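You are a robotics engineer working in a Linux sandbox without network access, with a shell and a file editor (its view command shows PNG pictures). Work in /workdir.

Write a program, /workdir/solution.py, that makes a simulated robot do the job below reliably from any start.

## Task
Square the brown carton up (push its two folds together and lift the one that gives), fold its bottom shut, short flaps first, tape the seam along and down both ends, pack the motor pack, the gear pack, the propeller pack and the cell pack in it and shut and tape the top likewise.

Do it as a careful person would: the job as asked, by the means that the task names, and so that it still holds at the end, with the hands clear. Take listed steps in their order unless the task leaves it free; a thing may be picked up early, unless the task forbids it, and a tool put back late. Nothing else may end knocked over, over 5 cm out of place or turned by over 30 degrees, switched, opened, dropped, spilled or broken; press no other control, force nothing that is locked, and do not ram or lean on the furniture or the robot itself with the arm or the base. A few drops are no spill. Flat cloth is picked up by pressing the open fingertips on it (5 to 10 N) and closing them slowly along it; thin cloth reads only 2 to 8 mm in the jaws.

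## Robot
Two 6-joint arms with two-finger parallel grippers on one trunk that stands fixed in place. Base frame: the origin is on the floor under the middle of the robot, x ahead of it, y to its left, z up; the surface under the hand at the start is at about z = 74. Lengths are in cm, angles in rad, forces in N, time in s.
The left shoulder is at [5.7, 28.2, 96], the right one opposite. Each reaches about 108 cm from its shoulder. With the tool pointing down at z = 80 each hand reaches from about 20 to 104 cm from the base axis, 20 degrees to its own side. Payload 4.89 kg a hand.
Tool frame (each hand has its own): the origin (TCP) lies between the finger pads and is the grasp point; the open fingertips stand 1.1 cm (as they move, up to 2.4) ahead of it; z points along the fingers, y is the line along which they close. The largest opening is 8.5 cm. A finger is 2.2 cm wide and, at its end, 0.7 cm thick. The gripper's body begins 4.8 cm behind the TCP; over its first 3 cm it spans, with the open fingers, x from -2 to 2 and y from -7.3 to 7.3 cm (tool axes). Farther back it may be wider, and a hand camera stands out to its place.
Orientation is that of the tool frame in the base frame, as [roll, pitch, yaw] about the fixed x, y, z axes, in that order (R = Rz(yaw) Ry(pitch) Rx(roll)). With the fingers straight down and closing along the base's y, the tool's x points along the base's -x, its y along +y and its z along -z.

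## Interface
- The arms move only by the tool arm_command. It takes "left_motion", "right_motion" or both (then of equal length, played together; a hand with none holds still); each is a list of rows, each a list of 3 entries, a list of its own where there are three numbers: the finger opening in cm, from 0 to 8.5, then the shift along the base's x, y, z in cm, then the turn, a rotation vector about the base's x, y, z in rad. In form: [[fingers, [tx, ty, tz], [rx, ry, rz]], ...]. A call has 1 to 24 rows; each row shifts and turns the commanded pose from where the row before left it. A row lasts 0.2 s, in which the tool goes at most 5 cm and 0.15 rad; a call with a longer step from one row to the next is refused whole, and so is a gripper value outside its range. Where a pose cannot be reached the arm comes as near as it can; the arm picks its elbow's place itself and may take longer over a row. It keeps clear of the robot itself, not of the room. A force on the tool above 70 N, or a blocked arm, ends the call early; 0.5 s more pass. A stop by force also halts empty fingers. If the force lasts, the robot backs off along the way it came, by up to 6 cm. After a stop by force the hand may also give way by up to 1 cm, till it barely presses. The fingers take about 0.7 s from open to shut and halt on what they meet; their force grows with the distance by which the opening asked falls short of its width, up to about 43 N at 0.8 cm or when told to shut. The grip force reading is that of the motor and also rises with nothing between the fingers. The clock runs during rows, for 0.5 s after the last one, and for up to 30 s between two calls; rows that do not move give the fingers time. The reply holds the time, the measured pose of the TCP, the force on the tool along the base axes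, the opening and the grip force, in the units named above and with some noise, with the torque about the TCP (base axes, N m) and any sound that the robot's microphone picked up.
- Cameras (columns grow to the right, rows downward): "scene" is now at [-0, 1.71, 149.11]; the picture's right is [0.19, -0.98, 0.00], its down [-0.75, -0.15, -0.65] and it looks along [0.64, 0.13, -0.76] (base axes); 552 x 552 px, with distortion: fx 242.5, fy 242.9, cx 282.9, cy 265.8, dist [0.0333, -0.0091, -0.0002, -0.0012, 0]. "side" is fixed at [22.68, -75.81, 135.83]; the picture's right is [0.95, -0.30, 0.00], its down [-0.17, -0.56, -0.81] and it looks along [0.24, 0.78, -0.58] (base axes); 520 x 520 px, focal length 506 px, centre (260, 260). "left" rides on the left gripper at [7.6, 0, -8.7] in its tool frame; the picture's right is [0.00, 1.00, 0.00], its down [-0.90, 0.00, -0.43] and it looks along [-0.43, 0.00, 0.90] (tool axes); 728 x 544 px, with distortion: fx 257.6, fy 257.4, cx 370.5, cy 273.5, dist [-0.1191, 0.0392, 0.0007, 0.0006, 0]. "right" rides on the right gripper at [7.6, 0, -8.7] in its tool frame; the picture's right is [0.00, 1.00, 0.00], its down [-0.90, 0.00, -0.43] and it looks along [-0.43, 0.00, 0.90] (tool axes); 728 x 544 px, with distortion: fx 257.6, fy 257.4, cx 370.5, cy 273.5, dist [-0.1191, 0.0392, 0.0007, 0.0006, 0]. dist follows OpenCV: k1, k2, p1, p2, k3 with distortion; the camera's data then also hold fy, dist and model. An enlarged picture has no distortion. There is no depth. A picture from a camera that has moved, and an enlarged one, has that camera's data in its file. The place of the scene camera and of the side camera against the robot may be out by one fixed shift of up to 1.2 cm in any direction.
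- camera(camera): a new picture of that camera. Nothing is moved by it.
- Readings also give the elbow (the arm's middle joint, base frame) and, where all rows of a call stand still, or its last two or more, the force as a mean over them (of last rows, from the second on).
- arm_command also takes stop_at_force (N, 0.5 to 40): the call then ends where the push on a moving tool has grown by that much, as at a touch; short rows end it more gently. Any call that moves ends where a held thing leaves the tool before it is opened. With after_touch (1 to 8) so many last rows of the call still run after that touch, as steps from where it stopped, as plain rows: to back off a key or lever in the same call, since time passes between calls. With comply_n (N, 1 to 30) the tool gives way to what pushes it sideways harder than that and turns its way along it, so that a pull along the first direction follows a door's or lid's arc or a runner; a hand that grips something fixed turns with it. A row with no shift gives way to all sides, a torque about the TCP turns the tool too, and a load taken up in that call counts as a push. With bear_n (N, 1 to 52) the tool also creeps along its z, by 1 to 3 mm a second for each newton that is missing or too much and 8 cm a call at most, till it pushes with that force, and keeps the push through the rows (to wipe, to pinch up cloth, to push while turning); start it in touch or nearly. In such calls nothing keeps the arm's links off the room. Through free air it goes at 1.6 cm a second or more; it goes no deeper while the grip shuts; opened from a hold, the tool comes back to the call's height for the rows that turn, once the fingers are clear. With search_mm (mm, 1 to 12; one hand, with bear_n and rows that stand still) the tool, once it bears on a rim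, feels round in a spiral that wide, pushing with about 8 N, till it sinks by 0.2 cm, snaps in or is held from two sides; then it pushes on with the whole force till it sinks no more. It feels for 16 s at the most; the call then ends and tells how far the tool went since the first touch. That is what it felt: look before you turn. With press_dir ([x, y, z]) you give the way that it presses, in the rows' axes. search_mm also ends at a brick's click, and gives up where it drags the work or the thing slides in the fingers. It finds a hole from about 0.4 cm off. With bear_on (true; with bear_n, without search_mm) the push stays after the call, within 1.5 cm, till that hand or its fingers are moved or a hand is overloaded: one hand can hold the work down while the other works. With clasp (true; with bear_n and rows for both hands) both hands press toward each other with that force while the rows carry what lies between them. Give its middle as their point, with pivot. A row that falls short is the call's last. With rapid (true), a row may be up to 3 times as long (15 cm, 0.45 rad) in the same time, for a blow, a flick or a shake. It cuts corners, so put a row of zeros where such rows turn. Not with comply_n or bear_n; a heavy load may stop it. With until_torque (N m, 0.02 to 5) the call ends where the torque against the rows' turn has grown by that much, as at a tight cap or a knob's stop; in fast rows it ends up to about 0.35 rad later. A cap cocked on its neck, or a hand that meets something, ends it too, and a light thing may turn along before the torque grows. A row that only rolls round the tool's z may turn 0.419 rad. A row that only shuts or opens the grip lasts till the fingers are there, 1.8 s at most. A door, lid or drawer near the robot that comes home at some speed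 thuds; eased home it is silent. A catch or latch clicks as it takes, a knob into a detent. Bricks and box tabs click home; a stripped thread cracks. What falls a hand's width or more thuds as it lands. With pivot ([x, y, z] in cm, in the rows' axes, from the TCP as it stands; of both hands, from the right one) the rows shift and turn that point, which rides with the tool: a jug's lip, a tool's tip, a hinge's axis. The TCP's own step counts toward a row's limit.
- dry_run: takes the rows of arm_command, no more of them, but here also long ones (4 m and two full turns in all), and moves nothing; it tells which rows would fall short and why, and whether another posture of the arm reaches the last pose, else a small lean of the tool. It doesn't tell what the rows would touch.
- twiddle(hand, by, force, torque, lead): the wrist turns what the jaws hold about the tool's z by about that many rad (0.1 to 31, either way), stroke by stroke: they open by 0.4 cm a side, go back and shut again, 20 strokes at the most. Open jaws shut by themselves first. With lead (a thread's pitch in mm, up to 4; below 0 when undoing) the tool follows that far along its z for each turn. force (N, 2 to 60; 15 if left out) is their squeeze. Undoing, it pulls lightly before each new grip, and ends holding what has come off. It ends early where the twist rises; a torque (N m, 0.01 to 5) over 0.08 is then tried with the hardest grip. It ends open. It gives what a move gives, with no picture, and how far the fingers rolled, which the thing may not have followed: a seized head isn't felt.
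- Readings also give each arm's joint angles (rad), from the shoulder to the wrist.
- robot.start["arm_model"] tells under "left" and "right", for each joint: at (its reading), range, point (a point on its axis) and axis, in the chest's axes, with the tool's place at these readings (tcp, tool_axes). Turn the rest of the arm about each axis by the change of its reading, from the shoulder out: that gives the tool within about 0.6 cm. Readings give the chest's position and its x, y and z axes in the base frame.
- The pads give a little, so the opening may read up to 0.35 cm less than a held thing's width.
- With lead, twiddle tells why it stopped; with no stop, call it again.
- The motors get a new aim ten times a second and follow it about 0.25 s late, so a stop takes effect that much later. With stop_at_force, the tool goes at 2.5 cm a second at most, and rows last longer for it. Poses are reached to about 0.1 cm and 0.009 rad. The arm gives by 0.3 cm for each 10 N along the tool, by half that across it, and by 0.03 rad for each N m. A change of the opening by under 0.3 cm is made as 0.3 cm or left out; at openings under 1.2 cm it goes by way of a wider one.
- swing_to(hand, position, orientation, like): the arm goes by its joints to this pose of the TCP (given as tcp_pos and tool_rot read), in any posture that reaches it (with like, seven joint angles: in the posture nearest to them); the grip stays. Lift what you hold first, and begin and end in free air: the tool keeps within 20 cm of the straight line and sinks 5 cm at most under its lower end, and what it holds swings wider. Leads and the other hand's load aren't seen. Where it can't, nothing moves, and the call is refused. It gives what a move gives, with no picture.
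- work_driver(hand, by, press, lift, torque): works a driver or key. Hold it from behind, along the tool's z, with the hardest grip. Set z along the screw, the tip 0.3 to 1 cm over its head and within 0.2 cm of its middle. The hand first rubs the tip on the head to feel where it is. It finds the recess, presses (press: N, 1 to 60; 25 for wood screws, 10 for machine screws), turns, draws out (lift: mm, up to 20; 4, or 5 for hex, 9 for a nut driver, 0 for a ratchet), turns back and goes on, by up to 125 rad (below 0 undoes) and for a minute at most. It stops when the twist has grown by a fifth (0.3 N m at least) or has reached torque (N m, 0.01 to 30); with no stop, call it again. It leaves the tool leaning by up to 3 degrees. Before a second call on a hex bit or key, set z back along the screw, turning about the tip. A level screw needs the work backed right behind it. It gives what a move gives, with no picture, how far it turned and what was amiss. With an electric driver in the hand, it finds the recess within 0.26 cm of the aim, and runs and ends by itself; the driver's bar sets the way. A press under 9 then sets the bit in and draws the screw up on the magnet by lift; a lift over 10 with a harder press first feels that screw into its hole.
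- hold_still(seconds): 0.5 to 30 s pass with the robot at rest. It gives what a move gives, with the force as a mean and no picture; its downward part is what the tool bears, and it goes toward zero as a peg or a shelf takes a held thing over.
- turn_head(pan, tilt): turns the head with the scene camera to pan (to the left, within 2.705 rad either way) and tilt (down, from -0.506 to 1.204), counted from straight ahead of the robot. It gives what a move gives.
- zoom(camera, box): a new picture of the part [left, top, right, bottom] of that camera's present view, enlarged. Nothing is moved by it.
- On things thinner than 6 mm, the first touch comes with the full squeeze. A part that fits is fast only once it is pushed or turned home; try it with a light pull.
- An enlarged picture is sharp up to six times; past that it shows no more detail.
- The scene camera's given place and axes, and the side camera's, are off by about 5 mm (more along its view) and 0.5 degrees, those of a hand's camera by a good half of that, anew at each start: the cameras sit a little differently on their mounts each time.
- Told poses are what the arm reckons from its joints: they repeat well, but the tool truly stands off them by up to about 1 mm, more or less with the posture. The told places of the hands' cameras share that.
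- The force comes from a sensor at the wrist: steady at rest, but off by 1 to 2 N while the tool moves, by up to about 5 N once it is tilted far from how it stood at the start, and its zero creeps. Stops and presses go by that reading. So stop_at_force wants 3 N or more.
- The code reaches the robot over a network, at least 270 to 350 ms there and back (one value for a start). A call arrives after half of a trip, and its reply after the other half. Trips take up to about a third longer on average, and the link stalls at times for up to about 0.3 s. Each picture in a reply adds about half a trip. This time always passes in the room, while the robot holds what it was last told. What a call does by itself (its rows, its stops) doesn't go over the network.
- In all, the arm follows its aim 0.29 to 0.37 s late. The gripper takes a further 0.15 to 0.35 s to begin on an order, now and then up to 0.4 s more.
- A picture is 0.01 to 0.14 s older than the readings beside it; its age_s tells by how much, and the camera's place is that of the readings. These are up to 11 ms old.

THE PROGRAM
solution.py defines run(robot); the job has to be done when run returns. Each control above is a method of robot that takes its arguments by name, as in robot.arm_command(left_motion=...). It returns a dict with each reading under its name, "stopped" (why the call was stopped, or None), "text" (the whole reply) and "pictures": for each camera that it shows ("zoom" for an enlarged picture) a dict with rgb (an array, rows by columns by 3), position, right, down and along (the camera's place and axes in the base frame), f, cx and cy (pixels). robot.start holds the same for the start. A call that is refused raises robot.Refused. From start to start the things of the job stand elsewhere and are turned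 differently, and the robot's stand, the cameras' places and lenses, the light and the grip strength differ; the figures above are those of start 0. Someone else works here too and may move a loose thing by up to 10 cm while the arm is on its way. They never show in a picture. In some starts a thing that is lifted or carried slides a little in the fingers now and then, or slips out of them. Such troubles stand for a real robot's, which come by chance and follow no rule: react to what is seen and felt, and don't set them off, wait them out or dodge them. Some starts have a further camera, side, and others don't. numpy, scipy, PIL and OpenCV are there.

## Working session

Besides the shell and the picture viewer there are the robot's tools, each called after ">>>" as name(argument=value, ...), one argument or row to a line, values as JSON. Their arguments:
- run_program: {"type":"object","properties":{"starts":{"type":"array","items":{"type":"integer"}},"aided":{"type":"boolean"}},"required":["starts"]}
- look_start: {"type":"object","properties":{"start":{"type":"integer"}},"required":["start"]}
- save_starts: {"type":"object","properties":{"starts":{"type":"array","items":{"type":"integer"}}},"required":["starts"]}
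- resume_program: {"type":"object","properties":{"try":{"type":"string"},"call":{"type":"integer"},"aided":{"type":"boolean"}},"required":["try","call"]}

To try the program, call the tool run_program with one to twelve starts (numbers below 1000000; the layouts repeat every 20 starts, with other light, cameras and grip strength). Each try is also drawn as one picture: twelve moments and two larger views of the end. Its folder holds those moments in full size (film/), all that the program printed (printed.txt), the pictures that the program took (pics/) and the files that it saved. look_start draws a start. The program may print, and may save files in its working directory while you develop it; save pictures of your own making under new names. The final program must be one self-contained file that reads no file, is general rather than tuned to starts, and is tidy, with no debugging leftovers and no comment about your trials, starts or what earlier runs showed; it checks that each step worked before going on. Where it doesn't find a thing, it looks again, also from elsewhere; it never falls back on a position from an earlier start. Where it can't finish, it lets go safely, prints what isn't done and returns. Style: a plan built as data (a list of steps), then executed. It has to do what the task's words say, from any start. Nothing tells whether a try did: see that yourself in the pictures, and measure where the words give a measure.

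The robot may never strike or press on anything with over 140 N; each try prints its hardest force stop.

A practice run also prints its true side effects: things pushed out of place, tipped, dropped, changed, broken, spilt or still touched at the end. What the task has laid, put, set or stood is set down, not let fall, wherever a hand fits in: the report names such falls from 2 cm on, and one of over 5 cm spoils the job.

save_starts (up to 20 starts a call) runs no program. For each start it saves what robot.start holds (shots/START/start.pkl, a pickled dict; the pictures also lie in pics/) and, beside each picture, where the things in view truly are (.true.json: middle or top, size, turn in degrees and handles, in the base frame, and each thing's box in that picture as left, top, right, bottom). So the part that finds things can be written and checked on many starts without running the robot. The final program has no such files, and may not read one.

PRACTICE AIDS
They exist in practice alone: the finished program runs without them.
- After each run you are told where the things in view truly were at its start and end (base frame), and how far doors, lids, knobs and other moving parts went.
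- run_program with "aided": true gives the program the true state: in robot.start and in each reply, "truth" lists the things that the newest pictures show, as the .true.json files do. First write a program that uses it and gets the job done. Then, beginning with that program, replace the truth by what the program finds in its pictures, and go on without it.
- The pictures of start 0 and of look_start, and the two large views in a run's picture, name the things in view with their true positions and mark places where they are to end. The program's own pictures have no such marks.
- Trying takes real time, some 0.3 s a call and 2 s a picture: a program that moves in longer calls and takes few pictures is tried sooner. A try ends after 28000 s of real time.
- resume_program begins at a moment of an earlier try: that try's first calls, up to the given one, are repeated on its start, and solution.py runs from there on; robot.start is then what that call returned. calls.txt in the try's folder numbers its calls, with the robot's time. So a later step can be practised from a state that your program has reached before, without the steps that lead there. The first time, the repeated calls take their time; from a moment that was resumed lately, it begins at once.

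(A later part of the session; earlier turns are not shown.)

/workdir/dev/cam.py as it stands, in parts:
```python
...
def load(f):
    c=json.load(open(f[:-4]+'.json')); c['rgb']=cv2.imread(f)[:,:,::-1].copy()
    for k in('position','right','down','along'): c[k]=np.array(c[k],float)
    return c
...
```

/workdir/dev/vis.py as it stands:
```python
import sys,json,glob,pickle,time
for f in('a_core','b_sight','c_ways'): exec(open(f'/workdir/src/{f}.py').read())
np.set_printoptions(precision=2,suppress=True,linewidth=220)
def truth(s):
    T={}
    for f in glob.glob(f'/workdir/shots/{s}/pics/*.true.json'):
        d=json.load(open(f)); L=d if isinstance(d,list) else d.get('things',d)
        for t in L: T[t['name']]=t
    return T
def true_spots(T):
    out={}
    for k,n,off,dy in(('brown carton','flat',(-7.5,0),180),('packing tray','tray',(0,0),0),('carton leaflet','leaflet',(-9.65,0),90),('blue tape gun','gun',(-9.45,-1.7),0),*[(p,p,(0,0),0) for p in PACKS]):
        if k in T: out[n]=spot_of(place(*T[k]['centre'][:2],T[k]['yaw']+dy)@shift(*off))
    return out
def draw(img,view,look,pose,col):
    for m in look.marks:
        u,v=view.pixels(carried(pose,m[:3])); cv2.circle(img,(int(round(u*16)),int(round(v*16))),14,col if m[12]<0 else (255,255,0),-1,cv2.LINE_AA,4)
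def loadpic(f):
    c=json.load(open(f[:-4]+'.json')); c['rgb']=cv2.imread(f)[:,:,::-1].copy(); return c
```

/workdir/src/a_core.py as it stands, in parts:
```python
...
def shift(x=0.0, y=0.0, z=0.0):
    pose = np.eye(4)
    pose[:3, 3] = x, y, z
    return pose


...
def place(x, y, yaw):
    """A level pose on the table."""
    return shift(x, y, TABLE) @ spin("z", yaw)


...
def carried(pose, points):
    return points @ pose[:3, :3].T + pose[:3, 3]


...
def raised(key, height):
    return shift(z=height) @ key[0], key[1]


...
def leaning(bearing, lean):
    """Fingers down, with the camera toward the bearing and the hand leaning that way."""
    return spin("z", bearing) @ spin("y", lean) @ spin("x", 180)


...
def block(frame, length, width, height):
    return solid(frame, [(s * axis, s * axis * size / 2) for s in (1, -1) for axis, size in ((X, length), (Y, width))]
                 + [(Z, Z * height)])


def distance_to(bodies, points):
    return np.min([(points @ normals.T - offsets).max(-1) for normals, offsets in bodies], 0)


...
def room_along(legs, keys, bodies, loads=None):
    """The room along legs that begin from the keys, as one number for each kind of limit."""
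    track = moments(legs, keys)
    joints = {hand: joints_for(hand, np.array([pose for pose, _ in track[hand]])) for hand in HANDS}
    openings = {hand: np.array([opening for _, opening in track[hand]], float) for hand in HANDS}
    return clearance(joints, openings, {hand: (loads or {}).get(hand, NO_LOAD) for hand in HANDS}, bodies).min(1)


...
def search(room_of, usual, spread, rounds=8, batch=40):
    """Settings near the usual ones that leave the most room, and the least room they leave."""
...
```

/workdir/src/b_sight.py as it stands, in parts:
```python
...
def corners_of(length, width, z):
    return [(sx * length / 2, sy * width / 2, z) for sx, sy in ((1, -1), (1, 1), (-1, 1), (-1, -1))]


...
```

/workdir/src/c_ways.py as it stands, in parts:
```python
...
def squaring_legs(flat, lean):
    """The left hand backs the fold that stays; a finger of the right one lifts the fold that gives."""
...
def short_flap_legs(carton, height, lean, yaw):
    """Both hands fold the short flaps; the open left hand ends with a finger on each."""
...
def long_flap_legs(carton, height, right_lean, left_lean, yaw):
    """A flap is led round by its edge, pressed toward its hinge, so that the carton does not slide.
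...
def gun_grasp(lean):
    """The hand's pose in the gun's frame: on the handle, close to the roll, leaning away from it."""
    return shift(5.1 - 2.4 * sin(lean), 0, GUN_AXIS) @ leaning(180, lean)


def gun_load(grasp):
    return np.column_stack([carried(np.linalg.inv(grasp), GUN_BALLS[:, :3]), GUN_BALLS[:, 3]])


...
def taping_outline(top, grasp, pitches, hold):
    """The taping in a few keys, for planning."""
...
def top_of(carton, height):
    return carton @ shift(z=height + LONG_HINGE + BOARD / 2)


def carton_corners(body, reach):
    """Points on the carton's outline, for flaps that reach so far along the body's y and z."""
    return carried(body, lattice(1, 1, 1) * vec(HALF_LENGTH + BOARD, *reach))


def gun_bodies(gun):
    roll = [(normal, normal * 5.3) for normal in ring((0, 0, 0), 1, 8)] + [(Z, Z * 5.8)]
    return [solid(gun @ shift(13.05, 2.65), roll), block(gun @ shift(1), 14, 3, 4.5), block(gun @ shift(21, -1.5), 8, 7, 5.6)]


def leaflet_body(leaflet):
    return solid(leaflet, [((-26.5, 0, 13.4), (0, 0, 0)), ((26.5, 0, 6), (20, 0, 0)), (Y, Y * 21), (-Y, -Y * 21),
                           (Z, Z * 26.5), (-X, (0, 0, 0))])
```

View /workdir/start0/pics/000_scene.png

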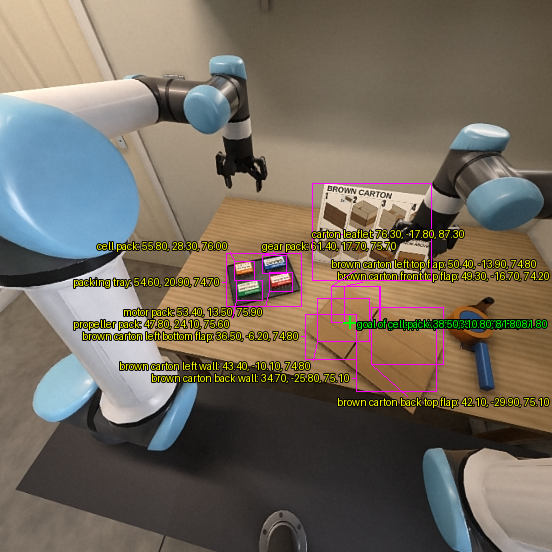

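```bash
cd /workdir; cat dev/lib0.py
```

```text
import numpy as np, cv2
from scipy.spatial.transform import Rotation as Rot
from PIL import Image
np.set_printoptions(precision=2,suppress=True,linewidth=200)
H=('left','right')
def V(*a): return np.array(a,float)
X,Y,Z=np.eye(3)
def unit(v): v=np.asarray(v,float); return v/np.linalg.norm(v)
def rot(axis,deg): return Rot.from_rotvec(unit(axis)*np.radians(deg)).as_matrix()
def frame(z,y):
    z=unit(z); y=np.asarray(y,float); y=unit(y-z*(y@z)); return np.column_stack([np.cross(y,z),y,z])
def frame_zx(z,x):
    z=unit(z); x=np.asarray(x,float); x=unit(x-z*(x@z)); return np.column_stack([x,np.cross(z,x),z])
class Bot:
    def __init__(s,robot):
        s.r=robot; s.last=robot.start; s.grip={h:min(8.5,max(0,robot.start[h+'_gripper_width'])) for h in H}
        s.cmd={h:s.pose(h) for h in H}; s.T={}; s.quiet=False
        s.note(robot.start)
    def note(s,r):
        for t in r.get('truth',[]) or []: s.T[t['name'].replace('brown carton ','')]=t
    def pose(s,h):
        return np.array(s.last[h+'_tcp_pos']), Rot.from_euler('xyz',s.last[h+'_tool_rot']).as_matrix()
    def force(s,h): return np.array(s.last[h+'_wrist_force'])
    def sync(s,h=None):
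        for k in ([h] if h else H): s.cmd[k]=s.pose(k)
    def path(s,step=4.,turn=0.14,tag='',**kw):
        ways={h:kw.pop(h) for h in H if h in kw}
        n=max(len(w) for w in ways.values())
        seq={h:[] for h in ways}; cur={h:s.cmd[h] for h in ways}
        for i in range(n):
            seg={}
            m=1
            for h,w in ways.items():
                e=w[min(i,len(w)-1)]
                p=cur[h][0] if e[0] is None else np.asarray(e[0],float)
                R=cur[h][1] if len(e)<2 or e[1] is None else e[1]
                if len(e)>2 and e[2] is not None: s.grip[h]=e[2]
                d=p-cur[h][0]; rv=Rot.from_matrix(R@cur[h][1].T).as_rotvec()
                m=max(m,int(np.ceil(max(np.linalg.norm(d)/step,np.linalg.norm(rv)/turn)-1e-6)))
                seg[h]=(d,rv,cur[h]); cur[h]=(p,R)
            for h,(d,rv,(p,R)) in seg.items(): seq[h]+=[(p+d*k/m,Rot.from_rotvec(rv*k/m).as_matrix()@R,s.grip[h]) for k in range(1,m+1)]
        N=len(next(iter(seq.values())))
        stopped=None; i=0
        while i<N:
            rows={}
            for h in ways:
                p,R=s.cmd[h]; rows[h]=[]
                for q,Q,g in seq[h][i:i+24]:
                    d=q-p; rv=Rot.from_matrix(Q@R.T).as_rotvec()
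                    d*=min(1,4.99/max(1e-9,np.linalg.norm(d))); rv*=min(1,0.149/max(1e-9,np.linalg.norm(rv)))
                    rows[h].append([float(g),d.tolist(),rv.tolist()]); p,R=p+d,Rot.from_rotvec(rv).as_matrix()@R
                s.cmd[h]=(p,R)
            s.last=s.r.arm_command(**{h+'_motion':rows[h] for h in rows},**kw)
            stopped=s.last['stopped']
            for line in s.last['text'].split('\n'):
                if 'sound' in line or 'hear' in line or 'microphone' in line: print('   ',line)
            if stopped or 'bear_n' in kw or 'comply_n' in kw:
                for h in ways: s.sync(h)
            if stopped and 'left the tool' in stopped:
                print('    (left the tool)',stopped[:20])
                i+=int(stopped.split()[3]); stopped=None; continue
            if stopped: break
            i+=24
        if not s.quiet:
            out=f'{s.last["clock"]:.0f}s {tag}'
            for h in ways:
                q,Q=s.pose(h); e=np.linalg.norm(q-cur[h][0]); er=Rot.from_matrix(cur[h][1]@Q.T).magnitude()
                out+=f' {h[0].upper()}{q} F{s.force(h)} w{s.last[h+"_gripper_width"]:.1f}'+(f' ERR {q-cur[h][0]} {er:.2f}' if e>0.3 or er>0.03 else '')
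            if stopped: out+=' STOP '+str(stopped)[11:60]
            print(out)
        return stopped
    def go(s,h,p,R=None,grip=None,**kw): return s.path(**{h:[(p,R,grip)]},**kw)
    def by(s,h,d,**kw): return s.go(h,s.cmd[h][0]+np.asarray(d,float),**kw)
    def set_grip(s,h,w): return s.path(**{h:[(None,None,w)]},tag='grip')
    def cam(s,cam):
        if cam=='scene':
            pan,tilt=s.last['head pan, tilt']
            if getattr(s,'sc',None) is None or s.sc[0]!=(pan,tilt):
                p=s.r.start.get('pictures',{})
                s.sc=((pan,tilt),p['scene'] if 'scene' in p and list(s.r.start['head pan, tilt'])==[pan,tilt] else s.r.camera(camera='scene')['pictures']['scene'])
            return s.sc[1]
        if cam=='side':
            if getattr(s,'sd',None) is None: s.sd=s.r.start.get('pictures',{}).get('side') or s.r.camera(camera='side')['pictures']['side']
            return s.sd
        p,R=s.pose(cam)
        return dict(position=p+R@CAM,right=R@Y,down=R@V(-0.903,0,-0.43),along=R@ALONG,f=257.,cx=364,cy=272,rgb=np.zeros((544,728)))
    def snap(s,cam='scene',at=None,size=50,show=True):
        if at is None: r=s.r.camera(camera=cam)
        else:
            c=s.cam(cam); h,w=c['rgb'].shape[:2]
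            d=np.asarray(at)-c['position']; zc=d@c['along']; u=c['cx']+c['f']*(d@c['right'])/zc; v=c['cy']+c['f']*(d@c['down'])/zc; k=c['f']*size/2/zc
            r=s.r.zoom(camera=cam,box=[int(max(0,u-k)),int(max(0,v-k)),int(min(w-1,u+k)),int(min(h-1,v+k))])
        s.T={}; s.note(r)
        if show and s.T:
            out='   T'
            for k in('brown carton','blue tape gun'):
                c=s.T.get(k)
                if c: out+=f" {k[:5]}{c['centre']} {c['yaw']:.0f} {c['tilt']}"
            out+=' '+' '.join(sorted(''.join(w[0] for w in k.split())+f"={t['now']:.0f}" for k,t in s.T.items() if 'now' in t))
            out+=''.join(' '+str(t) for k,t in s.T.items() if 'tape' in k and 'gun' not in k)
            print(out)
        return r
CAM=V(7.6,0,-8.7); ALONG=V(-0.43,0,0.903)
def look_pose(target,dirn,dist,right):
    a=unit(dirn); r=np.asarray(right,float); r=unit(r-a*(r@a)); d=np.cross(a,r)
    M=np.column_stack([r,d,a]); Mt=np.column_stack([V(0,1,0),V(-0.903,0,-0.43),ALONG])
    R=M@Mt.T
    U,_,Vt=np.linalg.svd(R); R=U@Vt
    return np.asarray(target)-a*dist-R@CAM,R

def gunpose(roller,t,aw):
    a=np.radians(aw); h=np.cos(a)*t+np.sin(a)*Z; gx=-h; gy=-np.sin(a)*t+np.cos(a)*Z
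    G=np.column_stack([gx,gy,np.cross(gx,gy)]); return roller-G@V(23.55,-3.35,0),G
TZ=74.0
def tip(w): return -3.28+np.sqrt(5.7**2-(w/2-0.5)**2)
def sind(a): return np.sin(np.radians(a))
def cosd(a): return np.cos(np.radians(a))
def at(p,R,w,x=0.,y=0.): return (np.asarray(p)-R@V(x,y,tip(w)),R,w)
def lean(out,deg):
    """fingers down, the hand leaning toward out, camera on that side"""
    return frame_zx(-Z*cosd(deg)-out*sind(deg),out)

def clasp(c,u,half,phi,w=6,gam=60):
    """poses of both hands on the end walls of a carton with middle c"""
    f=np.cross(u,Z); d=cosd(phi)*Z+sind(phi)*f; out={}
    for h,s in (('left',1),('right',-1)):
        o=s*u; R=frame_zx(-(o*cosd(gam)+d*sind(gam)),o)
        out[h]=at(c+o*half,R,w,-1.1)
    return out
def both(seq): return {h:[s[h] for s in seq] for h in H}
def az(a): return V(cosd(a),sind(a),0)

def square(b,O,ey):
    ex=np.cross(ey,Z); C=O+Z*8
    def P(y,z,x=0): return O+ey*y+Z*z+ex*x
    def L(y,z=0.2,t=0): return at(P(y,z),lean(ey,t),6,-1.1)
    wr=7.5
    def Rr(y,z=0.2,yaw=0,t=15):
        R=rot(Z,-yaw)@rot(ey,t)@lean(-ey,0)
        s=np.sign(R[:,1]@rot(Z,-yaw)@ex)
        return at(P(y,z,0.4),R,wr,-1.1,s*wr/2)
    b.path(left=[L(19.5,18),L(19.5,0.25)],right=[Rr(-19.5,18),Rr(-19.5,0.4)],step=5)
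    b.path(left=[L(17.2,0.25)],right=[Rr(-17.2,0.4)],step=0.5)
    W=[(6,.8,0,0),(10,.65,0,0),(15,.5,0,0),(20,.35,0,0),(30,.2,0,0),(45,0,0,0),(55,0,5,0),(60,0,10,30),(65,0,15,60),(70,0,20,90),(80,0,28,90),(90,0,35,90),(98,0,43,90),(110,0,45,90)]
    l=[];r=[]
    def yl(th): return 18.1-15*min(1,(1-cosd(th)))
    def corner(th,y0):
        drop=0.1+min(1,max(0,th-45)/45)*0.9
        return y0-21.2-0.5*sind(th)-15*cosd(th)+min(0,drop*cosd(th)/sind(th)),15*sind(th)-drop
    for th,pre,t,yaw in W:
        zc=0.25+2.2*sind(t)
        l.append(L(yl(th)-pre-zc*cosd(th)/sind(th)*(t>0),zc,t)); y,z=corner(th,yl(th)); r.append(Rr(y+pre,z,yaw))
    b.path(left=l[:5],right=r[:5],step=0.6)
    b.path(left=l[5:],right=r[5:],step=1.3)
    b.path(left=[L(yl(90)+3,2.5,45),L(yl(90)+10,9,40),L(yl(90)+22,18,10)],step=4)
    b.snap('scene',C)
    b.path(right=[Rr(*corner(a,y0),90) for a,y0 in ((118,4.5),(126,6),(134,8),(136,10.8))],step=1.5)
    b.snap('scene',C)
    b.path(right=[Rr(*corner(a,10.5),90) for a in np.linspace(132,96,12)]+[Rr(corner(96,10.5)[0]-1,16,90),Rr(-16,22,90)],step=1)
    b.snap('scene',C)

def flap_path(c,o,half,hz,angs,r,leans,w=0):
    """tip on the outer face of a flap hinged at c+o*half, height hz"""
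    out=[]
    for a,t in zip(angs,leans):
        d=-o*sind(a)+Z*cosd(a); n=o*cosd(a)+Z*sind(a)
        out.append(at(V(c[0],c[1],hz)+o*half+d*r+n*0.25,lean(o,t),w,-1.1*np.clip((90-a+t)/20,-1,1)*0-1.1*(a+t<85)))
    return out

BETA=15
TG=frame_zx(-Z*cosd(BETA)+X*sind(BETA),-X); PG=V(3.5,0,0)
def gunhand(roller,t,aw):
    o,G=gunpose(roller,t,aw); return (o+G@PG,G@TG)
```

```bash
cd /workdir; for n in 12 13 14 24 25 26 27 28; do echo "--- e$n"; cat dev/e$n.py; done; python3 - <<'E'
import pickle,numpy as np
np.set_printoptions(precision=1,suppress=True)
for i in range(20):
    L=pickle.load(open(f'/workdir/dev/lay{i}.pkl','rb'))
    print(i,*[f"{k}{np.array(L[k])}" for k in('flat','tray','leaflet','gun','edge') if k in L])
E
```

```text
--- e12
def run(robot):
    b=Bot(robot); t=b.T['brown carton']; ey=az(t['yaw']+180)
    O=np.array(t['centre'])-7.5*ey; O[2]=TZ
    square(b,O,ey)
    t=b.T['brown carton']; ey=az(t['yaw']+180); c=np.array(t['centre']); c[2]=TZ+7.85
    b.path(**both([clasp(c+Z*12,ey,18,-40),clasp(c,ey,15,-45)]))
    b.path(**both([clasp(c,ey,11.2,-45)]),step=0.8)
    b.snap('scene',c)
    b.path(**both([clasp(c,ey,10.5,-45)]),step=0.2)
    b.snap('scene',c)
--- e13
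def run(robot):
    b=Bot(robot); u0=az(98.5); c0=V(52.9,-15.8,TZ+7.85)
    for h in H: b.cmd[h]=clasp(c0,u0,10.5,-45)[h][:2]
    c1=V(50,-16,TZ+12.15)
    seq=[clasp(c0+Z*3,u0,10.5,-45)]
    for k in np.linspace(0,1,10): seq.append(clasp(c0+(c1-c0)*V(1,1,0)*k+Z*(6+3*sind(180*k)+1*k),az(98.5-48.5*k),10.5,-45+90*k))
    u=az(50); v=np.cross(Z,u)
    seq.append(clasp(c1+Z*0.1,u,10.5,45))
    b.path(**both(seq),step=1.5,turn=0.1)
    b.snap('scene',c1)
    b.path(**both([clasp(c1,u,11,45),clasp(c1,u,13,45)]),step=0.3)
    b.path(**both([clasp(c1+Z*3,u,16,30),clasp(c1+Z*12,u,16,0)]))
    b.snap('scene',c1)
    print(b.T['brown carton'])
    c=c1; hz=TZ+12.15+4.2
    A=[-20,0,20,45,70,90]; Ls=[35,35,35,30,25,20]
    def fp(o,A,Ls,half=10.5,hz=hz,r=5.5):
        out=[]
        for a,t in zip(A,Ls):
            d=-o*sind(a)+Z*cosd(a); n=o*cosd(a)+Z*sind(a)
            out.append(at(V(c[0],c[1],hz)+o*half+d*r+n*0.2,lean(o,t),0,-1.1 if a+t<90 else 1.1))
        return out
    b.path(left=fp(u,A,Ls),right=fp(-u,A,Ls),step=1)
    b.snap('scene',c1)
    b.path(left=fp(u,[105,120,135],[15,12,10]),right=fp(-u,[105,120,135],[15,12,10]),step=0.5,stop_at_force=6)
    b.snap('scene',c1)
    b.path(left=[(b.cmd['left'][0]+Z*18+u*3,)],right=[(b.cmd['right'][0]+Z*18-u*3,)],step=1.5)
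    b.snap('scene',c1)
--- e14
def run(robot):
    b=Bot(robot)
    b.snap('scene',V(68,-55,77),40); print(b.T.get('blue tape gun'))
    u=az(49.7); v=np.cross(Z,u); c=V(50.25,-16.1,0); hz=TZ+12.15+4.55
    def fp(o,a,t,du,r,w,yaw=0,lift=0.2):
        d=-o*sind(a)+Z*cosd(a); n=o*cosd(a)+Z*sind(a)
        return at(c+Z*hz+o*7.5+u*du+d*r+n*lift,rot(Z,yaw)@lean(o,t),w,-1.1 if a+t<90 else 1.1)
    b.path(left=[(c+Z*112+v*12+u*8,),fp(v,0,30,-2,14,8.5,0,3)],right=[(c+Z*112-v*12-u*8,),fp(-v,0,30,2,14,8.5,0,3)],step=4)
    A=[(-20,30,2,5),(0,30,2,5),(20,30,2,5),(45,35,2,5),(65,35,2.5,4.5),(80,35,3.5,4),(85,35,4.5,4)]
    b.path(left=[fp(v,a,t,-d,r,8.5) for a,t,d,r in A],right=[fp(-v,a,t,d,r,8.5) for a,t,d,r in A],step=1)
    b.snap('scene',c+Z*hz,40)
    b.path(left=[fp(v,90,35,-4.5,4,8.5,0,-0.3)],right=[fp(-v,90,35,4.5,4,8.5,0,-0.3)],step=0.2,stop_at_force=4)
    b.snap('scene',c+Z*hz,40)
    b.path(left=[fp(v,90,40,-4.5,4.5,8.5,0,0.7),fp(v,90,40,-4.5,7.5,8.5,-27,0.7)],step=1.5)
    b.path(left=[fp(v,90,40,-4.5,7.5,8.5,-27,-0.5)],step=0.2,stop_at_force=6)
    b.path(right=[fp(-v,90,30,4.5,0,8.5,0,12)])
    b.snap('scene',c+Z*hz,40)
--- e24
def run(robot):
    b=Bot(robot); b.grip['right']=0; b.grip['left']=7
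    u=az(50.9); v=np.cross(Z,u); C=V(50.85,-16.6,90.9); t=-u
    P=lambda s,z,aw,dv=0:gunhand(C+u*s+Z*z+v*dv,t,aw)
    b.cmd['right']=P(11.7,-5,95)
    f0=V(-0.4,1.8,-3.6); b.quiet=True
    def mv(s,z,aw,step=0.5):
        b.path(right=[P(s,z,aw)],step=step,turn=0.06); d=b.force('right')-f0; l=b.force('left'); print((s,z,aw),np.array([d@u,d@v,d[2]]),np.array([l@u,l@v,l[2]]),b.last['right_wrist_torque'])
    for a in [(11.55,-5,95),(11.55,-3.5,95),(11.55,-2,95),(11.55,-0.4,95),(11.3,0.5,92),(10.6,0.9,88),(9,0.9,80),(7,0.9,72),(5,0.9,65)]: mv(*a)
    b.snap('scene',C+Z*5,50); print(b.T.keys())
    b.snap('left'); b.snap('right')
--- e25
def run(robot):
    b=Bot(robot); b.grip['right']=0; b.grip['left']=7
    u=az(50.9); v=np.cross(Z,u); C=V(50.75,-16.7,90.9); t=-u
    P=lambda s,z,aw,dv=0:gunhand(C+u*s+Z*z+v*dv,t,aw)
    f0=V(-0.4,1.8,-3.6)
    p=b.cmd['left'][0]
    b.path(left=[(p+Z*3+v*1,),(p+Z*6+v*22,),(V(45,22,102),lean(Y,0))],step=3)
    b.snap('scene',C+Z*2,40); b.quiet=True
    def mv(s,z,aw,step=0.5):
        b.path(right=[P(s,z,aw)],step=step,turn=0.06); d=b.force('right')-f0; print((s,z,aw),np.array([d@u,d@v,d[2]]),b.last['right_wrist_torque'])
    for a in [(0,0.9,62),(-5,0.9,60),(-10,0.9,50)]: mv(*a)
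    b.snap('scene',C+Z*2,40)
--- e26
def run(robot):
    b=Bot(robot); b.grip['right']=0; b.grip['left']=7
    u=az(50.9); v=np.cross(Z,u); C=V(50.6,-16.6,90.9); t=-u
    P=lambda s,z,aw,dv=0:gunhand(C+u*s+Z*z+v*dv,t,aw)
    f0=V(-0.4,1.8,-3.6)
    b.cmd['right']=P(-10,0.9,50)
    hold=lambda z:at(C+v*6+u*5+Z*z,lean(v,40),7,1.1)
    b.path(left=[hold(5),hold(0.5)],step=3); b.path(left=[hold(-0.35)],step=0.4)
    b.quiet=True
    def mv(s,z,aw,step=0.5):
        b.path(right=[P(s,z,aw)],step=step,turn=0.06); d=b.force('right')-f0; print((s,z,aw),np.array([d@u,d@v,d[2]]),b.last['right_wrist_torque'],b.force('left'))
    for a in [(-10.9,0.95,45),(-11.6,0.6,40),(-11.85,-0.3,36),(-11.85,-2.5,35),(-11.85,-5.5,35)]: mv(*a)
    b.snap('scene',C-u*8,40)
    for a in [(-11.85,-5.5,45),(-11.85,-5.5,52),(-12.1,-5.5,58),(-12.4,-5.5,64),(-12.7,-5.5,70)]: mv(*a)
    b.snap('scene',C-u*8,40)
    for a in [(-14,-5.5,70),(-17,-4,70)]: mv(*a)
    b.snap('scene',C-u*8,40)
--- e27
def run(robot):
    b=Bot(robot); b.grip['right']=0; b.grip['left']=7
    u=az(50.9); v=np.cross(Z,u); C=V(50.9,-16.3,90.9); t=-u
    P=lambda s,z,aw,dv=0:gunhand(C+u*s+Z*z+v*dv,t,aw)
    g0=V(63.05,-58.2,76.9); G=rot(Z,3.2); R=G@TG; p=g0+G@PG
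    b.path(right=[P(-17,0,65,-6),(p+Z*20,R),(p+Z*2,R)],step=3,turn=0.1)
    b.path(right=[(p+Z*-0.1,R)],step=0.5); b.set_grip('right',5)
    b.path(right=[(p-R[:,2]*14,R)])
    q=b.cmd['left'][0]
    lp=look_pose(C+u*10.9-Z*3,-u*0.8-v*0.5-Z*0.6,22,np.cross(-u,Z))
    b.path(left=[(q+Z*10+v*5,),lp])
    b.snap('left',C+u*10.9-Z*3,18)
    b.path(left=[(V(45,22,105),lean(Y,0))])
    lp=look_pose(C-u*10.9-Z*3,u*0.3+v*0.7-Z*0.6,24,np.cross(v,Z))
    b.path(right=[(V(55,-50,102),lean(-Y,0)),lp])
    b.snap('right',C-u*10.9-Z*3,18)
    b.path(right=[(V(55,-50,102),lean(-Y,0))])
    b.snap('scene',C,30)
--- e28
def run(robot):
    b=Bot(robot); b.grip['right']=0; b.grip['left']=7
    u=az(50.9); v=np.cross(Z,u); C=V(50.85,-16.6,90.9); t=-u
    P=lambda s,z,aw,dv=0:gunhand(C+u*s+Z*z+v*dv,t,aw)
    b.cmd['right']=P(11.7,-5,95)
    f0=V(-0.4,1.8,-3.6); b.quiet=True
    def mv(s,z,aw,step=0.5):
        b.path(right=[P(s,z,aw)],step=step,turn=0.06); d=b.force('right')-f0; l=b.force('left'); print((s,z,aw),np.array([d@u,d@v,d[2]]),np.array([l@u,l@v,l[2]])); return 'rip' in b.last['text'].replace('grip','')
    for s in (11.3,11.0,10.7,10.4):
        mv(s,-5.5,95)
        if mv(s,-2,95): break
        mv(s+0.8,-2,95); mv(s+0.8,-5.5,95)
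    b.snap('scene',C+Z*5,50)
0 flat[ 38.4 -19.3  61. ] tray[54.6 20.9 28. ] leaflet[ 66.7 -17.5  -2. ] gun[ 34.5 -49.8  -9.2] edge[22.3 -1.  -0.4]
1 flat[ 47.9  -5.5 105. ] tray[48.3 31.1 21. ] leaflet[72.8 -9.3 17. ] gun[ 43.3 -53.3  15.8] edge[ 31.6 -17.    0.1]
2 flat[ 82.7 -17.8 168. ] tray[  60.2    8.8 -167. ] leaflet[106.5  -3.6  47.7] gun[108.1 -41.7  16.7] edge[ 60.5 -27.5  45.2]
3 flat[ 51.4 -20.9  98. ] tray[ 52.6  18.1 -73.5] leaflet[80.9 -5.3 -2.2] gun[ 47.2 -57.5  16.4] edge[ 33.9 -21.8   0.4]
4 flat[ 51.5 -14.7  65. ] tray[  62.9   27.8 -132. ] leaflet[ 74.5 -12.   -4. ] gun[ 56.6 -46.6  -0.3] edge[32.5 -8.3 -0.1]
5 flat[ 46.9 -26.7  93. ] tray[  52.    10.6 -105. ] leaflet[ 72.7 -19.7   8. ] gun[ 43.6 -60.6 -25. ] edge[32.6 -4.2 -0.1]
6 flat[ 59.4 -36.8  79. ] tray[  61.8    4.7 -172. ] leaflet[ 90.  -23.8  -6.6] gun[ 54.6 -67.9 -16. ] edge[ 39.4 -18.5   0.3]
7 flat[ 40.5 -27.5  90. ] tray[  50.2   11.1 -144. ] leaflet[ 60.9 -27.5   0. ] gun[ 36.2 -61.2   0. ] edge[22.3 -2.3  0. ]
8 flat[ 48.9 -21.2  89. ] tray[  59.8   13.6 -110. ] leaflet[ 74.5 -22.7  -6. ] gun[ 53.8 -58.6 -18.6] edge[33.7  0.2 -0.3]
9 flat[ 52.2 -23.5  97. ] tray[54.9  9.6 70. ] leaflet[ 74.4 -22.3  -1. ] gun[ 48.8 -69.   25. ] edge[27.5 -4.8  0.3]
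10 flat[ 53.4 -16.6  98. ] tray[ 60.   20.9 -41. ] leaflet[ 85.9  -4.8 -23.2] gun[ 61.4 -57.4   2.5] edge[ 36.1 -26.3   0.1]
11 flat[ 52.7 -35.7  90. ] tray[ 65.2   6.  153. ] leaflet[ 66.3 -33.2   2. ] gun[ 44.1 -68.3  11. ] edge[ 32.5 -11.5   1.1]
12 flat[ 52.8 -35.3  69. ] tray[63.8  5.4  2. ] leaflet[ 75.8 -28.9 -10.7] gun[ 44.4 -65.4   5.4] edge[ 32.1 -10.    0. ]
13 flat[ 48.3 -31.7  90. ] tray[ 44.6  11.9 -63. ] leaflet[ 71.2 -24.8   6.8] gun[ 37.8 -54.1 -16.7] edge[ 28.1 -32.4   0.5]
14 flat[ 47.2 -28.7  97. ] tray[53.3  8.9 46. ] leaflet[ 80.6 -16.8  20.2] gun[ 43.5 -62.6   0.6] edge[ 33.2 -19.3   0.8]
15 flat[ 48.8 -28.4  96. ] tray[53.9  8.2 81. ] leaflet[ 80.4 -19.2   6. ] gun[ 56.1 -60.3 -12. ] edge[31.5 -8.1 -0.4]
16 flat[ 53.2 -17.3 114. ] tray[50.6 21.4 69. ] leaflet[ 79.    0.3 -10. ] gun[ 51.8 -45.5  -2.2] edge[ 32.7 -19.8  -0.1]
17 flat[ 50.5 -27.5  90. ] tray[  64.2   13.7 -168. ] leaflet[ 70.8 -27.5   0. ] gun[ 46.2 -61.1   0. ] edge[ 32.1 -10.7   0. ]
18 flat[ 45.9 -25.2  92. ] tray[45.6  9.3 80. ] leaflet[ 62.3 -24.4   1. ] gun[ 45.4 -68.1  -6. ] edge[21.3  1.7  1.1]
19 flat[ 55.5 -16.7 108. ] tray[ 52.7  23.2 153. ] leaflet[74.6 -1.9 -4. ] gun[ 42.6 -46.8 -13.3] edge[32.7 -9.7  0.1]
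```

```bash
cd /workdir; cat > dev/f0.py <<'E'
exec(open('/workdir/dev/vis.py').read())
def lay(i): return {k:place(*v) for k,v in pickle.load(open(f'/workdir/dev/lay{i}.pkl','rb')).items()}
HOME={'left':(shift(42,36,120)@leaning(180,15),OPEN),'right':(shift(40,-48,120)@leaning(180,15),OPEN)}
def fixt(L,gun=True): return [leaflet_body(L['leaflet']),block(L['tray'],19,25,3.8)]+(gun_bodies(L['gun']) if gun else [])
NAMES='Ljoint Lself Lbody Ltable Rjoint Rself Rbody Rtable arms'.split()
def worst(r): i=np.argmin(r); return f"{r[i]:5.1f} {(NAMES+['x%d'%k for k in range(20)])[i%9 if len(r)%9==0 else i]}"
E
cat > dev/f1.py <<'E'
exec(open('/workdir/dev/f0.py').read())
print(room_along([{h:[HOME[h]] for h in HANDS}],HOME,[]))
for i in range(20):
    L=lay(i); B=fixt(L); t=time.time()
    f=lambda lean:room_along(squaring_legs(L['flat'],lean).values(),HOME,B)
    s,m=search(f,[15],[8],3,6)
    out=f"{i:2d} square {s} {worst(f(*s))}"
    for beta in (15,25,35,45):
        k=(L['gun']@gun_grasp(beta),5)
        r=room_along([{'right':[k,raised(k,12)]}],HOME,fixt(L,False))
        out+=f" | b{beta} {worst(r)}"
    print(out,round(time.time()-t,2))
E
python3 dev/f1.py
```

```text
[ 3.73 25.81 21.03 49.86  2.67 25.7  29.15 49.86 28.56]
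 0 square [15.]  -1.8 Rjoint | b15  -0.8 Rjoint | b25  -3.3 Rself | b35  -8.1 Rself | b45 -64.1 Rjoint 0.09
 1 square [14.84]  -0.5 Lbody | b15   3.7 Ljoint | b25   2.7 Rjoint | b35   1.0 Rjoint | b45  -0.2 Rjoint 0.09
 2 square [7.8] -13.1 Rjoint | b15 -14.5 Rjoint | b25 -10.1 Rjoint | b35  -6.5 Rjoint | b45   0.3 Rjoint 0.09
 3 square [10.48]   1.8 Rbody | b15   3.7 Ljoint | b25   3.7 Ljoint | b35   3.7 Ljoint | b45   3.1 Rjoint 0.08
 4 square [14.48]   2.6 Ltable | b15   3.7 Ljoint | b25   3.7 Ljoint | b35   3.7 Ljoint | b45   3.2 Rtable 0.09
 5 square [7.82]   2.6 Ltable | b15   3.7 Ljoint | b25   3.7 Ljoint | b35   2.4 Rjoint | b45   0.7 Rjoint 0.08
 6 square [14.48]   2.6 Ltable | b15   3.7 Ljoint | b25   3.7 Ljoint | b35   3.7 Ljoint | b45   3.2 Rtable 0.08
 7 square [13.63]   2.6 Ltable | b15   2.9 Rjoint | b25   0.8 Rjoint | b35  -0.9 Rjoint | b45  -2.1 Rjoint 0.08
 8 square [14.84]   2.6 Ltable | b15   3.7 Ljoint | b25   3.7 Ljoint | b35   3.7 Ljoint | b45   3.2 Rtable 0.08
 9 square [15.]   0.9 Lbody | b15   3.7 Ljoint | b25   3.7 Ljoint | b35   3.7 Ljoint | b45   3.2 Rtable 0.08
10 square [14.48]   2.0 Lbody | b15   3.7 Ljoint | b25   3.7 Ljoint | b35   3.7 Ljoint | b45   3.2 Rtable 0.08
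11 square [10.71]   0.4 Rbody | b15   3.7 Ljoint | b25   3.7 Ljoint | b35   3.7 Ljoint | b45   3.2 Rtable 0.08
12 square [7.8]   2.6 Ltable | b15   3.7 Ljoint | b25   3.7 Ljoint | b35   3.7 Ljoint | b45   3.2 Rtable 0.08
13 square [12.23]  -2.7 Rbody | b15   1.8 Rjoint | b25  -0.5 Rjoint | b35  -2.4 Rself | b45  -6.0 Rself 0.08
14 square [10.48]   2.6 Ltable | b15   3.7 Ljoint | b25   3.7 Ljoint | b35   3.1 Rjoint | b45   2.0 Rjoint 0.08
15 square [16.15]   2.6 Ltable | b15   3.7 Ljoint | b25   3.7 Ljoint | b35   3.7 Ljoint | b45   3.2 Rtable 0.08
16 square [17.89]   1.2 Rbody | b15   3.7 Ljoint | b25   3.7 Ljoint | b35   3.7 Ljoint | b45   3.0 Rbody 0.08
17 square [10.48]   2.6 Ltable | b15   3.7 Ljoint | b25   3.7 Ljoint | b35   3.7 Ljoint | b45   2.7 Rjoint 0.08
18 square [14.32]   1.6 Lbody | b15   3.7 Ljoint | b25   3.7 Ljoint | b35   3.7 Ljoint | b45   3.2 Rtable 0.08
19 square [20.36]   2.3 Rbody | b15   3.4 Rjoint | b25   1.2 Rjoint | b35  -0.3 Rjoint | b45  -2.1 Rjoint 0.08
```

```bash
cd /workdir; cat >> dev/f0.py <<'E'
def thin(legs,n=3):
    return [{h:(w[::n]+w[-1:]) for h,w in leg.items()} for leg in legs]
def work_rooms(W,height,beta,B,sl,sy,rl,ll,ly,p1,p2,p3,hl,hb):
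    G=gun_grasp(beta); top=top_of(W,height)
    short=short_flap_legs(W,height,sl,sy); long=long_flap_legs(W,height,rl,ll,ly)
    a=room_along(thin(short.values()),HOME,B)
    k={'left':short['fold']['left'][-1],'right':short['leave']['right'][-1]}
    b=room_along(thin(long.values()),k,B)
    k={'left':long['second']['left'][-1],'right':HOME['right']}
    c=room_along(taping_outline(top,G,(p1,p2,p3),(hl,hb)),k,B,{'right':gun_load(G)})
    return np.concatenate([a,b,c])
def w3(r):
    return ' | '.join(worst(r[9*i:9*i+9]) for i in range(len(r)//9))
E
cat > dev/f2.py <<'E'
exec(open('/workdir/dev/f0.py').read())
us=[35,0,42,42,-30,95,65,35,40,0]; sp=[6,20,4,4,6,2,8,2,6,15]
for height in (BOTTOM_UP,UPRIGHT):
  for beta in (15,30):
    print('height',height,'beta',beta)
    for yaw in (20,35,50,65,80,95):
        row=''
        for x,y in ((40,-15),(40,-30),(50,-5),(50,-15),(50,-30),(60,-15),(60,-30)):
            W=place(x,y,yaw)
            f=lambda *s:work_rooms(W,height,beta,[],*s)
            s,m=search(f,us,sp,3,14); r=f(*s); i=r.argmin()
            row+=f" {m:5.1f} {'SLT'[i//9]}{NAMES[i%9]:7s}"
        print(yaw,row)
E
time python3 dev/f2.py
```

```text
height 12.15 beta 15
20   -8.2 TRself    -8.0 SRjoint    0.6 TRjoint   -1.1 TRself    -3.3 TRself     0.9 Tarms     -0.4 SLjoint 
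35   -6.9 TRself    -3.6 TRself     0.9 Tarms      0.1 TRself     0.5 Tarms     -5.5 TRjoint   -4.2 TRjoint 
50   -1.2 SRjoint    0.4 Tarms      1.0 TRjoint    0.9 Tarms      1.0 Tarms    -10.5 TRjoint   -8.3 TRjoint 
65    1.3 Tarms     -0.7 Larms     -8.2 TRjoint    0.5 TRjoint    0.7 Tarms    -13.3 TRjoint   -9.6 TRjoint 
80    1.4 Tarms     -3.1 Larms    -10.7 TRjoint   -5.7 TRjoint   -2.1 Larms    -14.6 TRjoint   -9.7 TRjoint 
95   -1.7 Larms     -4.4 Tarms    -11.8 TRjoint   -7.3 Tarms     -3.7 LRjoint  -14.5 TRjoint   -8.3 TRjoint 
height 12.15 beta 30
20  -12.5 TRjoint   -8.0 SRjoint   -3.0 TRjoint   -3.3 TRself    -4.1 TRself     0.9 Tarms     -0.4 SLjoint 
35   -6.8 TRself    -5.6 TRself     1.5 Tarms     -0.1 TRself     0.5 Tarms      0.0 TRjoint    0.9 Tarms   
50   -2.2 TRself     0.4 Tarms      0.9 Tarms      0.8 Tarms      1.0 Tarms     -7.5 TRjoint   -6.0 TRjoint 
65    1.3 Tarms     -0.1 Larms     -5.3 TRjoint    1.0 Tarms      0.9 Tarms    -10.0 TRjoint   -6.9 TRjoint 
80    1.2 Tarms     -3.2 Larms     -7.6 TRjoint    1.2 Tarms     -1.7 Larms    -12.0 TRjoint   -7.4 TRjoint 
95   -1.1 Tarms     -3.7 Larms     -9.4 TRjoint   -0.2 Larms     -3.7 LRjoint  -12.0 TRjoint   -6.2 TRjoint 
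height 4.73 beta 15
20   -8.9 TRself    -8.5 SRjoint    0.6 TRjoint   -2.7 TRself    -4.2 TRself     0.7 Tarms      0.7 Tarms   
35   -7.2 TRself    -3.6 TRself     0.6 Tarms     -0.4 TRself     0.7 Tarms      0.9 Tarms      0.9 Tarms   
50   -0.8 TRself     0.4 Tarms      0.8 Tarms      0.8 Tarms      0.9 Tarms     -7.9 TRjoint   -5.6 TRjoint 
65    1.3 Tarms     -1.0 Larms     -2.4 TRjoint    0.9 Tarms      0.4 Tarms    -10.6 TRjoint   -6.7 TRjoint 
80    0.5 Tarms     -2.0 Larms     -8.0 TRjoint    1.1 Tarms     -1.2 Larms    -11.9 TRjoint   -7.1 TRjoint 
95   -1.2 Tarms     -4.0 Tarms     -9.2 TRjoint   -0.2 LRjoint   -3.7 LRjoint  -11.8 TRjoint   -5.6 TRjoint 
height 4.73 beta 30
20  -14.4 TRjoint   -8.5 SRjoint   -1.6 TRself    -6.1 TRself    -6.9 TRself     0.7 Tarms      0.6 Tarms   
35   -8.4 TRself    -5.2 TRself     0.7 Tarms     -1.6 TRself     0.7 Tarms      0.8 Tarms      0.9 Tarms   
50   -3.2 TRself     0.4 Tarms      0.8 Tarms      0.8 Tarms      0.9 Tarms     -1.9 TRjoint    0.9 Tarms   
65    1.3 Tarms     -1.0 Larms      0.9 Tarms      0.9 Tarms      0.5 Tarms     -7.2 TRjoint    1.0 TRjoint 
80    0.5 Tarms     -2.0 Larms     -1.0 TRjoint    1.5 Tarms     -1.1 LRjoint   -9.0 TRjoint   -0.8 LRjoint 
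95   -1.2 Tarms     -3.8 Tarms     -6.2 TRjoint   -0.2 LRjoint   -3.7 LRjoint   -8.8 TRjoint   -3.8 LRjoint 
real	0m37.582s
user	0m37.642s
sys	0m0.060s
```

```bash
cd /workdir; cat >> dev/f0.py <<'E'
def stand_room(W,L,B):
    pts=np.vstack([carton_corners(W@shift(z=12),(8,12)),carried(W,np.array([[x,y,z] for x in(-11,0,11) for y in (-8,0,8) for z in(1,17,24)]))])
    foot=carried(np.linalg.inv(L['edge'])@W,np.array(corners_of(21.7,15.7,0)))
    return np.array([distance_to(B,pts).min()-1.5,foot[:,0].min()-1])
E
cat > dev/f3.py <<'E'
exec(open('/workdir/dev/f0.py').read())
us=[48,-20,58,35,0,42,42,-30,95,65,35,40,0]; sp=[7,10,15,6,20,4,4,6,2,8,2,6,15]
for i in map(int,sys.argv[1:]):
    L=lay(i); B=fixt(L); B2=fixt(L,False)
    for height in (BOTTOM_UP,UPRIGHT):
        t=time.time()
        def f(x,y,yaw,*s):
            W=place(x,y,yaw); return np.concatenate([work_rooms(W,height,20,B2,*s),stand_room(W,L,B)])
        s,m=search(f,us,sp,10,50); r=f(*s)
        print(i,height,s.round(0),w3(r),r[-2:],round(time.time()-t),flush=True)
E
(python3 dev/f3.py 0 1 2 3 4 5 6 7 8 9 > /tmp/a.txt &  python3 dev/f3.py 10 11 12 13 14 15 16 17 18 19 > /tmp/b.txt; wait); cat /tmp/a.txt /tmp/b.txt | sed 's/\. / /g; s/  */ /g'
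```

```text
0 12.15 [ 47 -19 61 36 17 42 42 -22 95 73 35 40 1.] 2.6 arms | 3.1 arms | 1.7 arms [ 6.02 11.64] 4
0 4.73 [ 45 -18 64 35 19 42 42 -22 94 73 35 40 1.] 2.6 arms | 3.1 arms | 1.7 arms [8.79 9.48] 3
1 12.15 [ 50 -19 56 35 16 42 42 -21 94 73 35 39 0.] 2.6 arms | 3.1 arms | 1.8 arms [8.55 5.31] 3
1 4.73 [ 51 -20 58 36 16 42 42 -22 94 73 35 39 0.] 2.6 arms | 3.1 arms | 1.6 arms [7.41 5.67] 3
2 12.15 [ 52 -4 45 35 1 42 42 -30 94 65 35 39 4.] 2.1 arms | 2.7 arms | 0.0 arms [-5.3 -1.52] 3
2 4.73 [ 53 -4 47 36 -4 42 42 -29 95 65 35 40 4.] 1.8 arms | 2.8 arms | -2.4 Rbody [-5.3 -0.72] 4
3 12.15 [ 52 -21 55 35 14 41 42 -21 94 74 35 39 1.] 2.5 arms | 3.0 arms | 1.9 arms [11.22 4.29] 3
3 4.73 [ 53 -19 58 34 14 42 43 -20 95 73 35 41 1.] 2.5 arms | 3.1 arms | 1.9 arms [11.91 5.78] 3
4 12.15 [ 51 -21 56 36 14 42 42 -21 94 73 35 40 -1.] 2.5 arms | 3.1 arms | 1.8 arms [8.73 5.07] 3
4 4.73 [ 51 -17 62 36 14 42 43 -22 95 72 35 40 1.] 2.5 arms | 3.1 arms | 1.6 arms [10.22 5.02] 3
5 12.15 [ 51 -23 55 34 13 41 43 -21 95 72 35 40 0.] 2.5 arms | 3.1 arms | 1.8 arms [6.96 5.05] 3
5 4.73 [ 50 -24 57 35 14 41 42 -22 94 72 35 40 2.] 2.5 arms | 3.1 arms | 1.6 arms [8.16 4.14] 3
6 12.15 [ 56 -30 42 35 13 41 43 -22 94 71 35 38 -1.] 2.5 arms | 3.1 arms | 1.6 arms [6.71 2.2 ] 4
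6 4.73 [ 57 -30 49 35 11 41 42 -22 94 73 35 39 -0.] 2.5 arms | 3.1 arms | 1.6 arms [6.71 3.53] 3
7 12.15 [ 43 -22 62 35 23 41 42 -22 95 73 35 40 1.] 2.7 arms | 3.1 arms | 1.7 arms [4.02 7.81] 3
7 4.73 [ 40 -23 65 35 22 41 41 -25 95 74 34 39 -2.] 2.7 arms | 3.0 arms | 1.3 arms [7.29 5.21] 3
8 12.15 [ 52 -22 54 34 14 42 43 -21 94 73 35 39 1.] 2.5 arms | 3.1 arms | 1.9 arms [8.85 4.4 ] 3
8 4.73 [ 52 -20 59 35 8 41 43 -21 95 70 35 40 1.] 2.4 arms | 3.1 arms | 1.6 arms [9.34 5.06] 3
9 12.15 [ 50 -24 56 35 16 41 42 -21 95 74 35 40 1.] 2.6 arms | 3.0 arms | 1.9 arms [9.51 8.43] 3
9 4.73 [ 50 -23 57 35 16 41 42 -22 95 72 35 41 1.] 2.6 arms | 3.0 arms | 1.7 arms [9.01 8.54] 3
10 12.15 [ 53 -24 52 35 11 41 42 -21 94 72 36 39 -1.] 2.5 arms | 3.0 arms | 1.8 arms [10.47 3.38] 3
10 4.73 [ 54 -21 56 33 13 41 42 -21 95 73 35 40 0.] 2.5 arms | 3.1 arms | 1.7 arms [10.38 4.61] 3
11 12.15 [ 49 -20 64 36 12 41 43 -23 95 72 35 40 2.] 2.5 arms | 3.1 arms | 1.6 arms [3.23 3.25] 4
11 4.73 [ 47 -21 69 35 10 40 42 -25 94 70 34 40 3.] 2.4 arms | 2.7 Rjoint | 1.0 arms [5.83 1.96] 3
12 12.15 [ 52 -29 50 36 14 41 43 -22 95 73 35 40 -1.] 2.5 arms | 3.0 arms | 1.8 arms [6.15 6.2 ] 3
12 4.73 [ 52 -28 52 35 13 41 42 -22 95 72 35 40 0.] 2.5 arms | 3.1 arms | 1.7 arms [5.81 6.48] 3
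13 12.15 [ 49 -22 55 34 19 42 42 -21 95 74 35 40 2.] 2.6 arms | 3.1 arms | 1.9 arms [6.71 7.53] 3
13 4.73 [ 47 -23 58 35 18 41 42 -22 95 72 35 40 -1.] 2.6 arms | 3.1 arms | 1.7 arms [8.49 5.92] 3
14 12.15 [ 53 -28 51 35 13 41 42 -21 95 73 35 40 0.] 2.5 arms | 3.1 arms | 1.8 arms [5.61 5.26] 3
14 4.73 [ 53 -28 53 35 12 41 42 -22 95 72 35 40 0.] 2.5 arms | 3.1 arms | 1.7 arms [5.76 5.88] 3
15 12.15 [ 51 -24 54 35 15 41 43 -21 95 74 35 40 0.] 2.5 arms | 3.1 arms | 1.9 arms [8.15 6.22] 4
15 4.73 [ 52 -27 51 34 17 42 42 -22 95 71 35 40 0.] 2.6 arms | 3.1 arms | 1.6 arms [10.21 6.7 ] 3
16 12.15 [ 51 -19 57 35 14 41 42 -22 94 74 35 39 -1.] 2.5 arms | 3.0 arms | 1.7 arms [9.76 4.53] 3
16 4.73 [ 52 -19 60 36 13 42 42 -22 95 72 35 39 1.] 2.5 arms | 3.1 arms | 1.7 arms [9.24 5.64] 3
17 12.15 [ 51 -22 56 34 14 42 43 -21 95 72 35 39 0.] 2.5 arms | 3.1 arms | 1.8 arms [5.83 5.02] 2
17 4.73 [ 49 -21 62 35 10 41 43 -23 94 71 35 40 1.] 2.5 arms | 3.1 arms | 1.5 arms [8.04 3.98] 3
18 12.15 [ 44 -19 63 35 24 43 42 -21 95 72 35 41 -1.] 2.7 arms | 3.1 arms | 1.8 arms [4.34 9.37] 3
18 4.73 [ 41 -21 65 36 24 41 42 -23 94 72 35 38 -1.] 2.7 arms | 3.1 arms | 1.5 arms [7.35 6.27] 3
19 12.15 [ 51 -18 57 36 15 42 42 -22 94 74 35 39 -1.] 2.6 arms | 3.1 arms | 1.8 arms [8.56 4.34] 3
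19 4.73 [ 51 -17 62 36 11 41 42 -22 95 71 35 40 1.] 2.5 arms | 3.1 arms | 1.6 arms [9.03 4.94] 3
```

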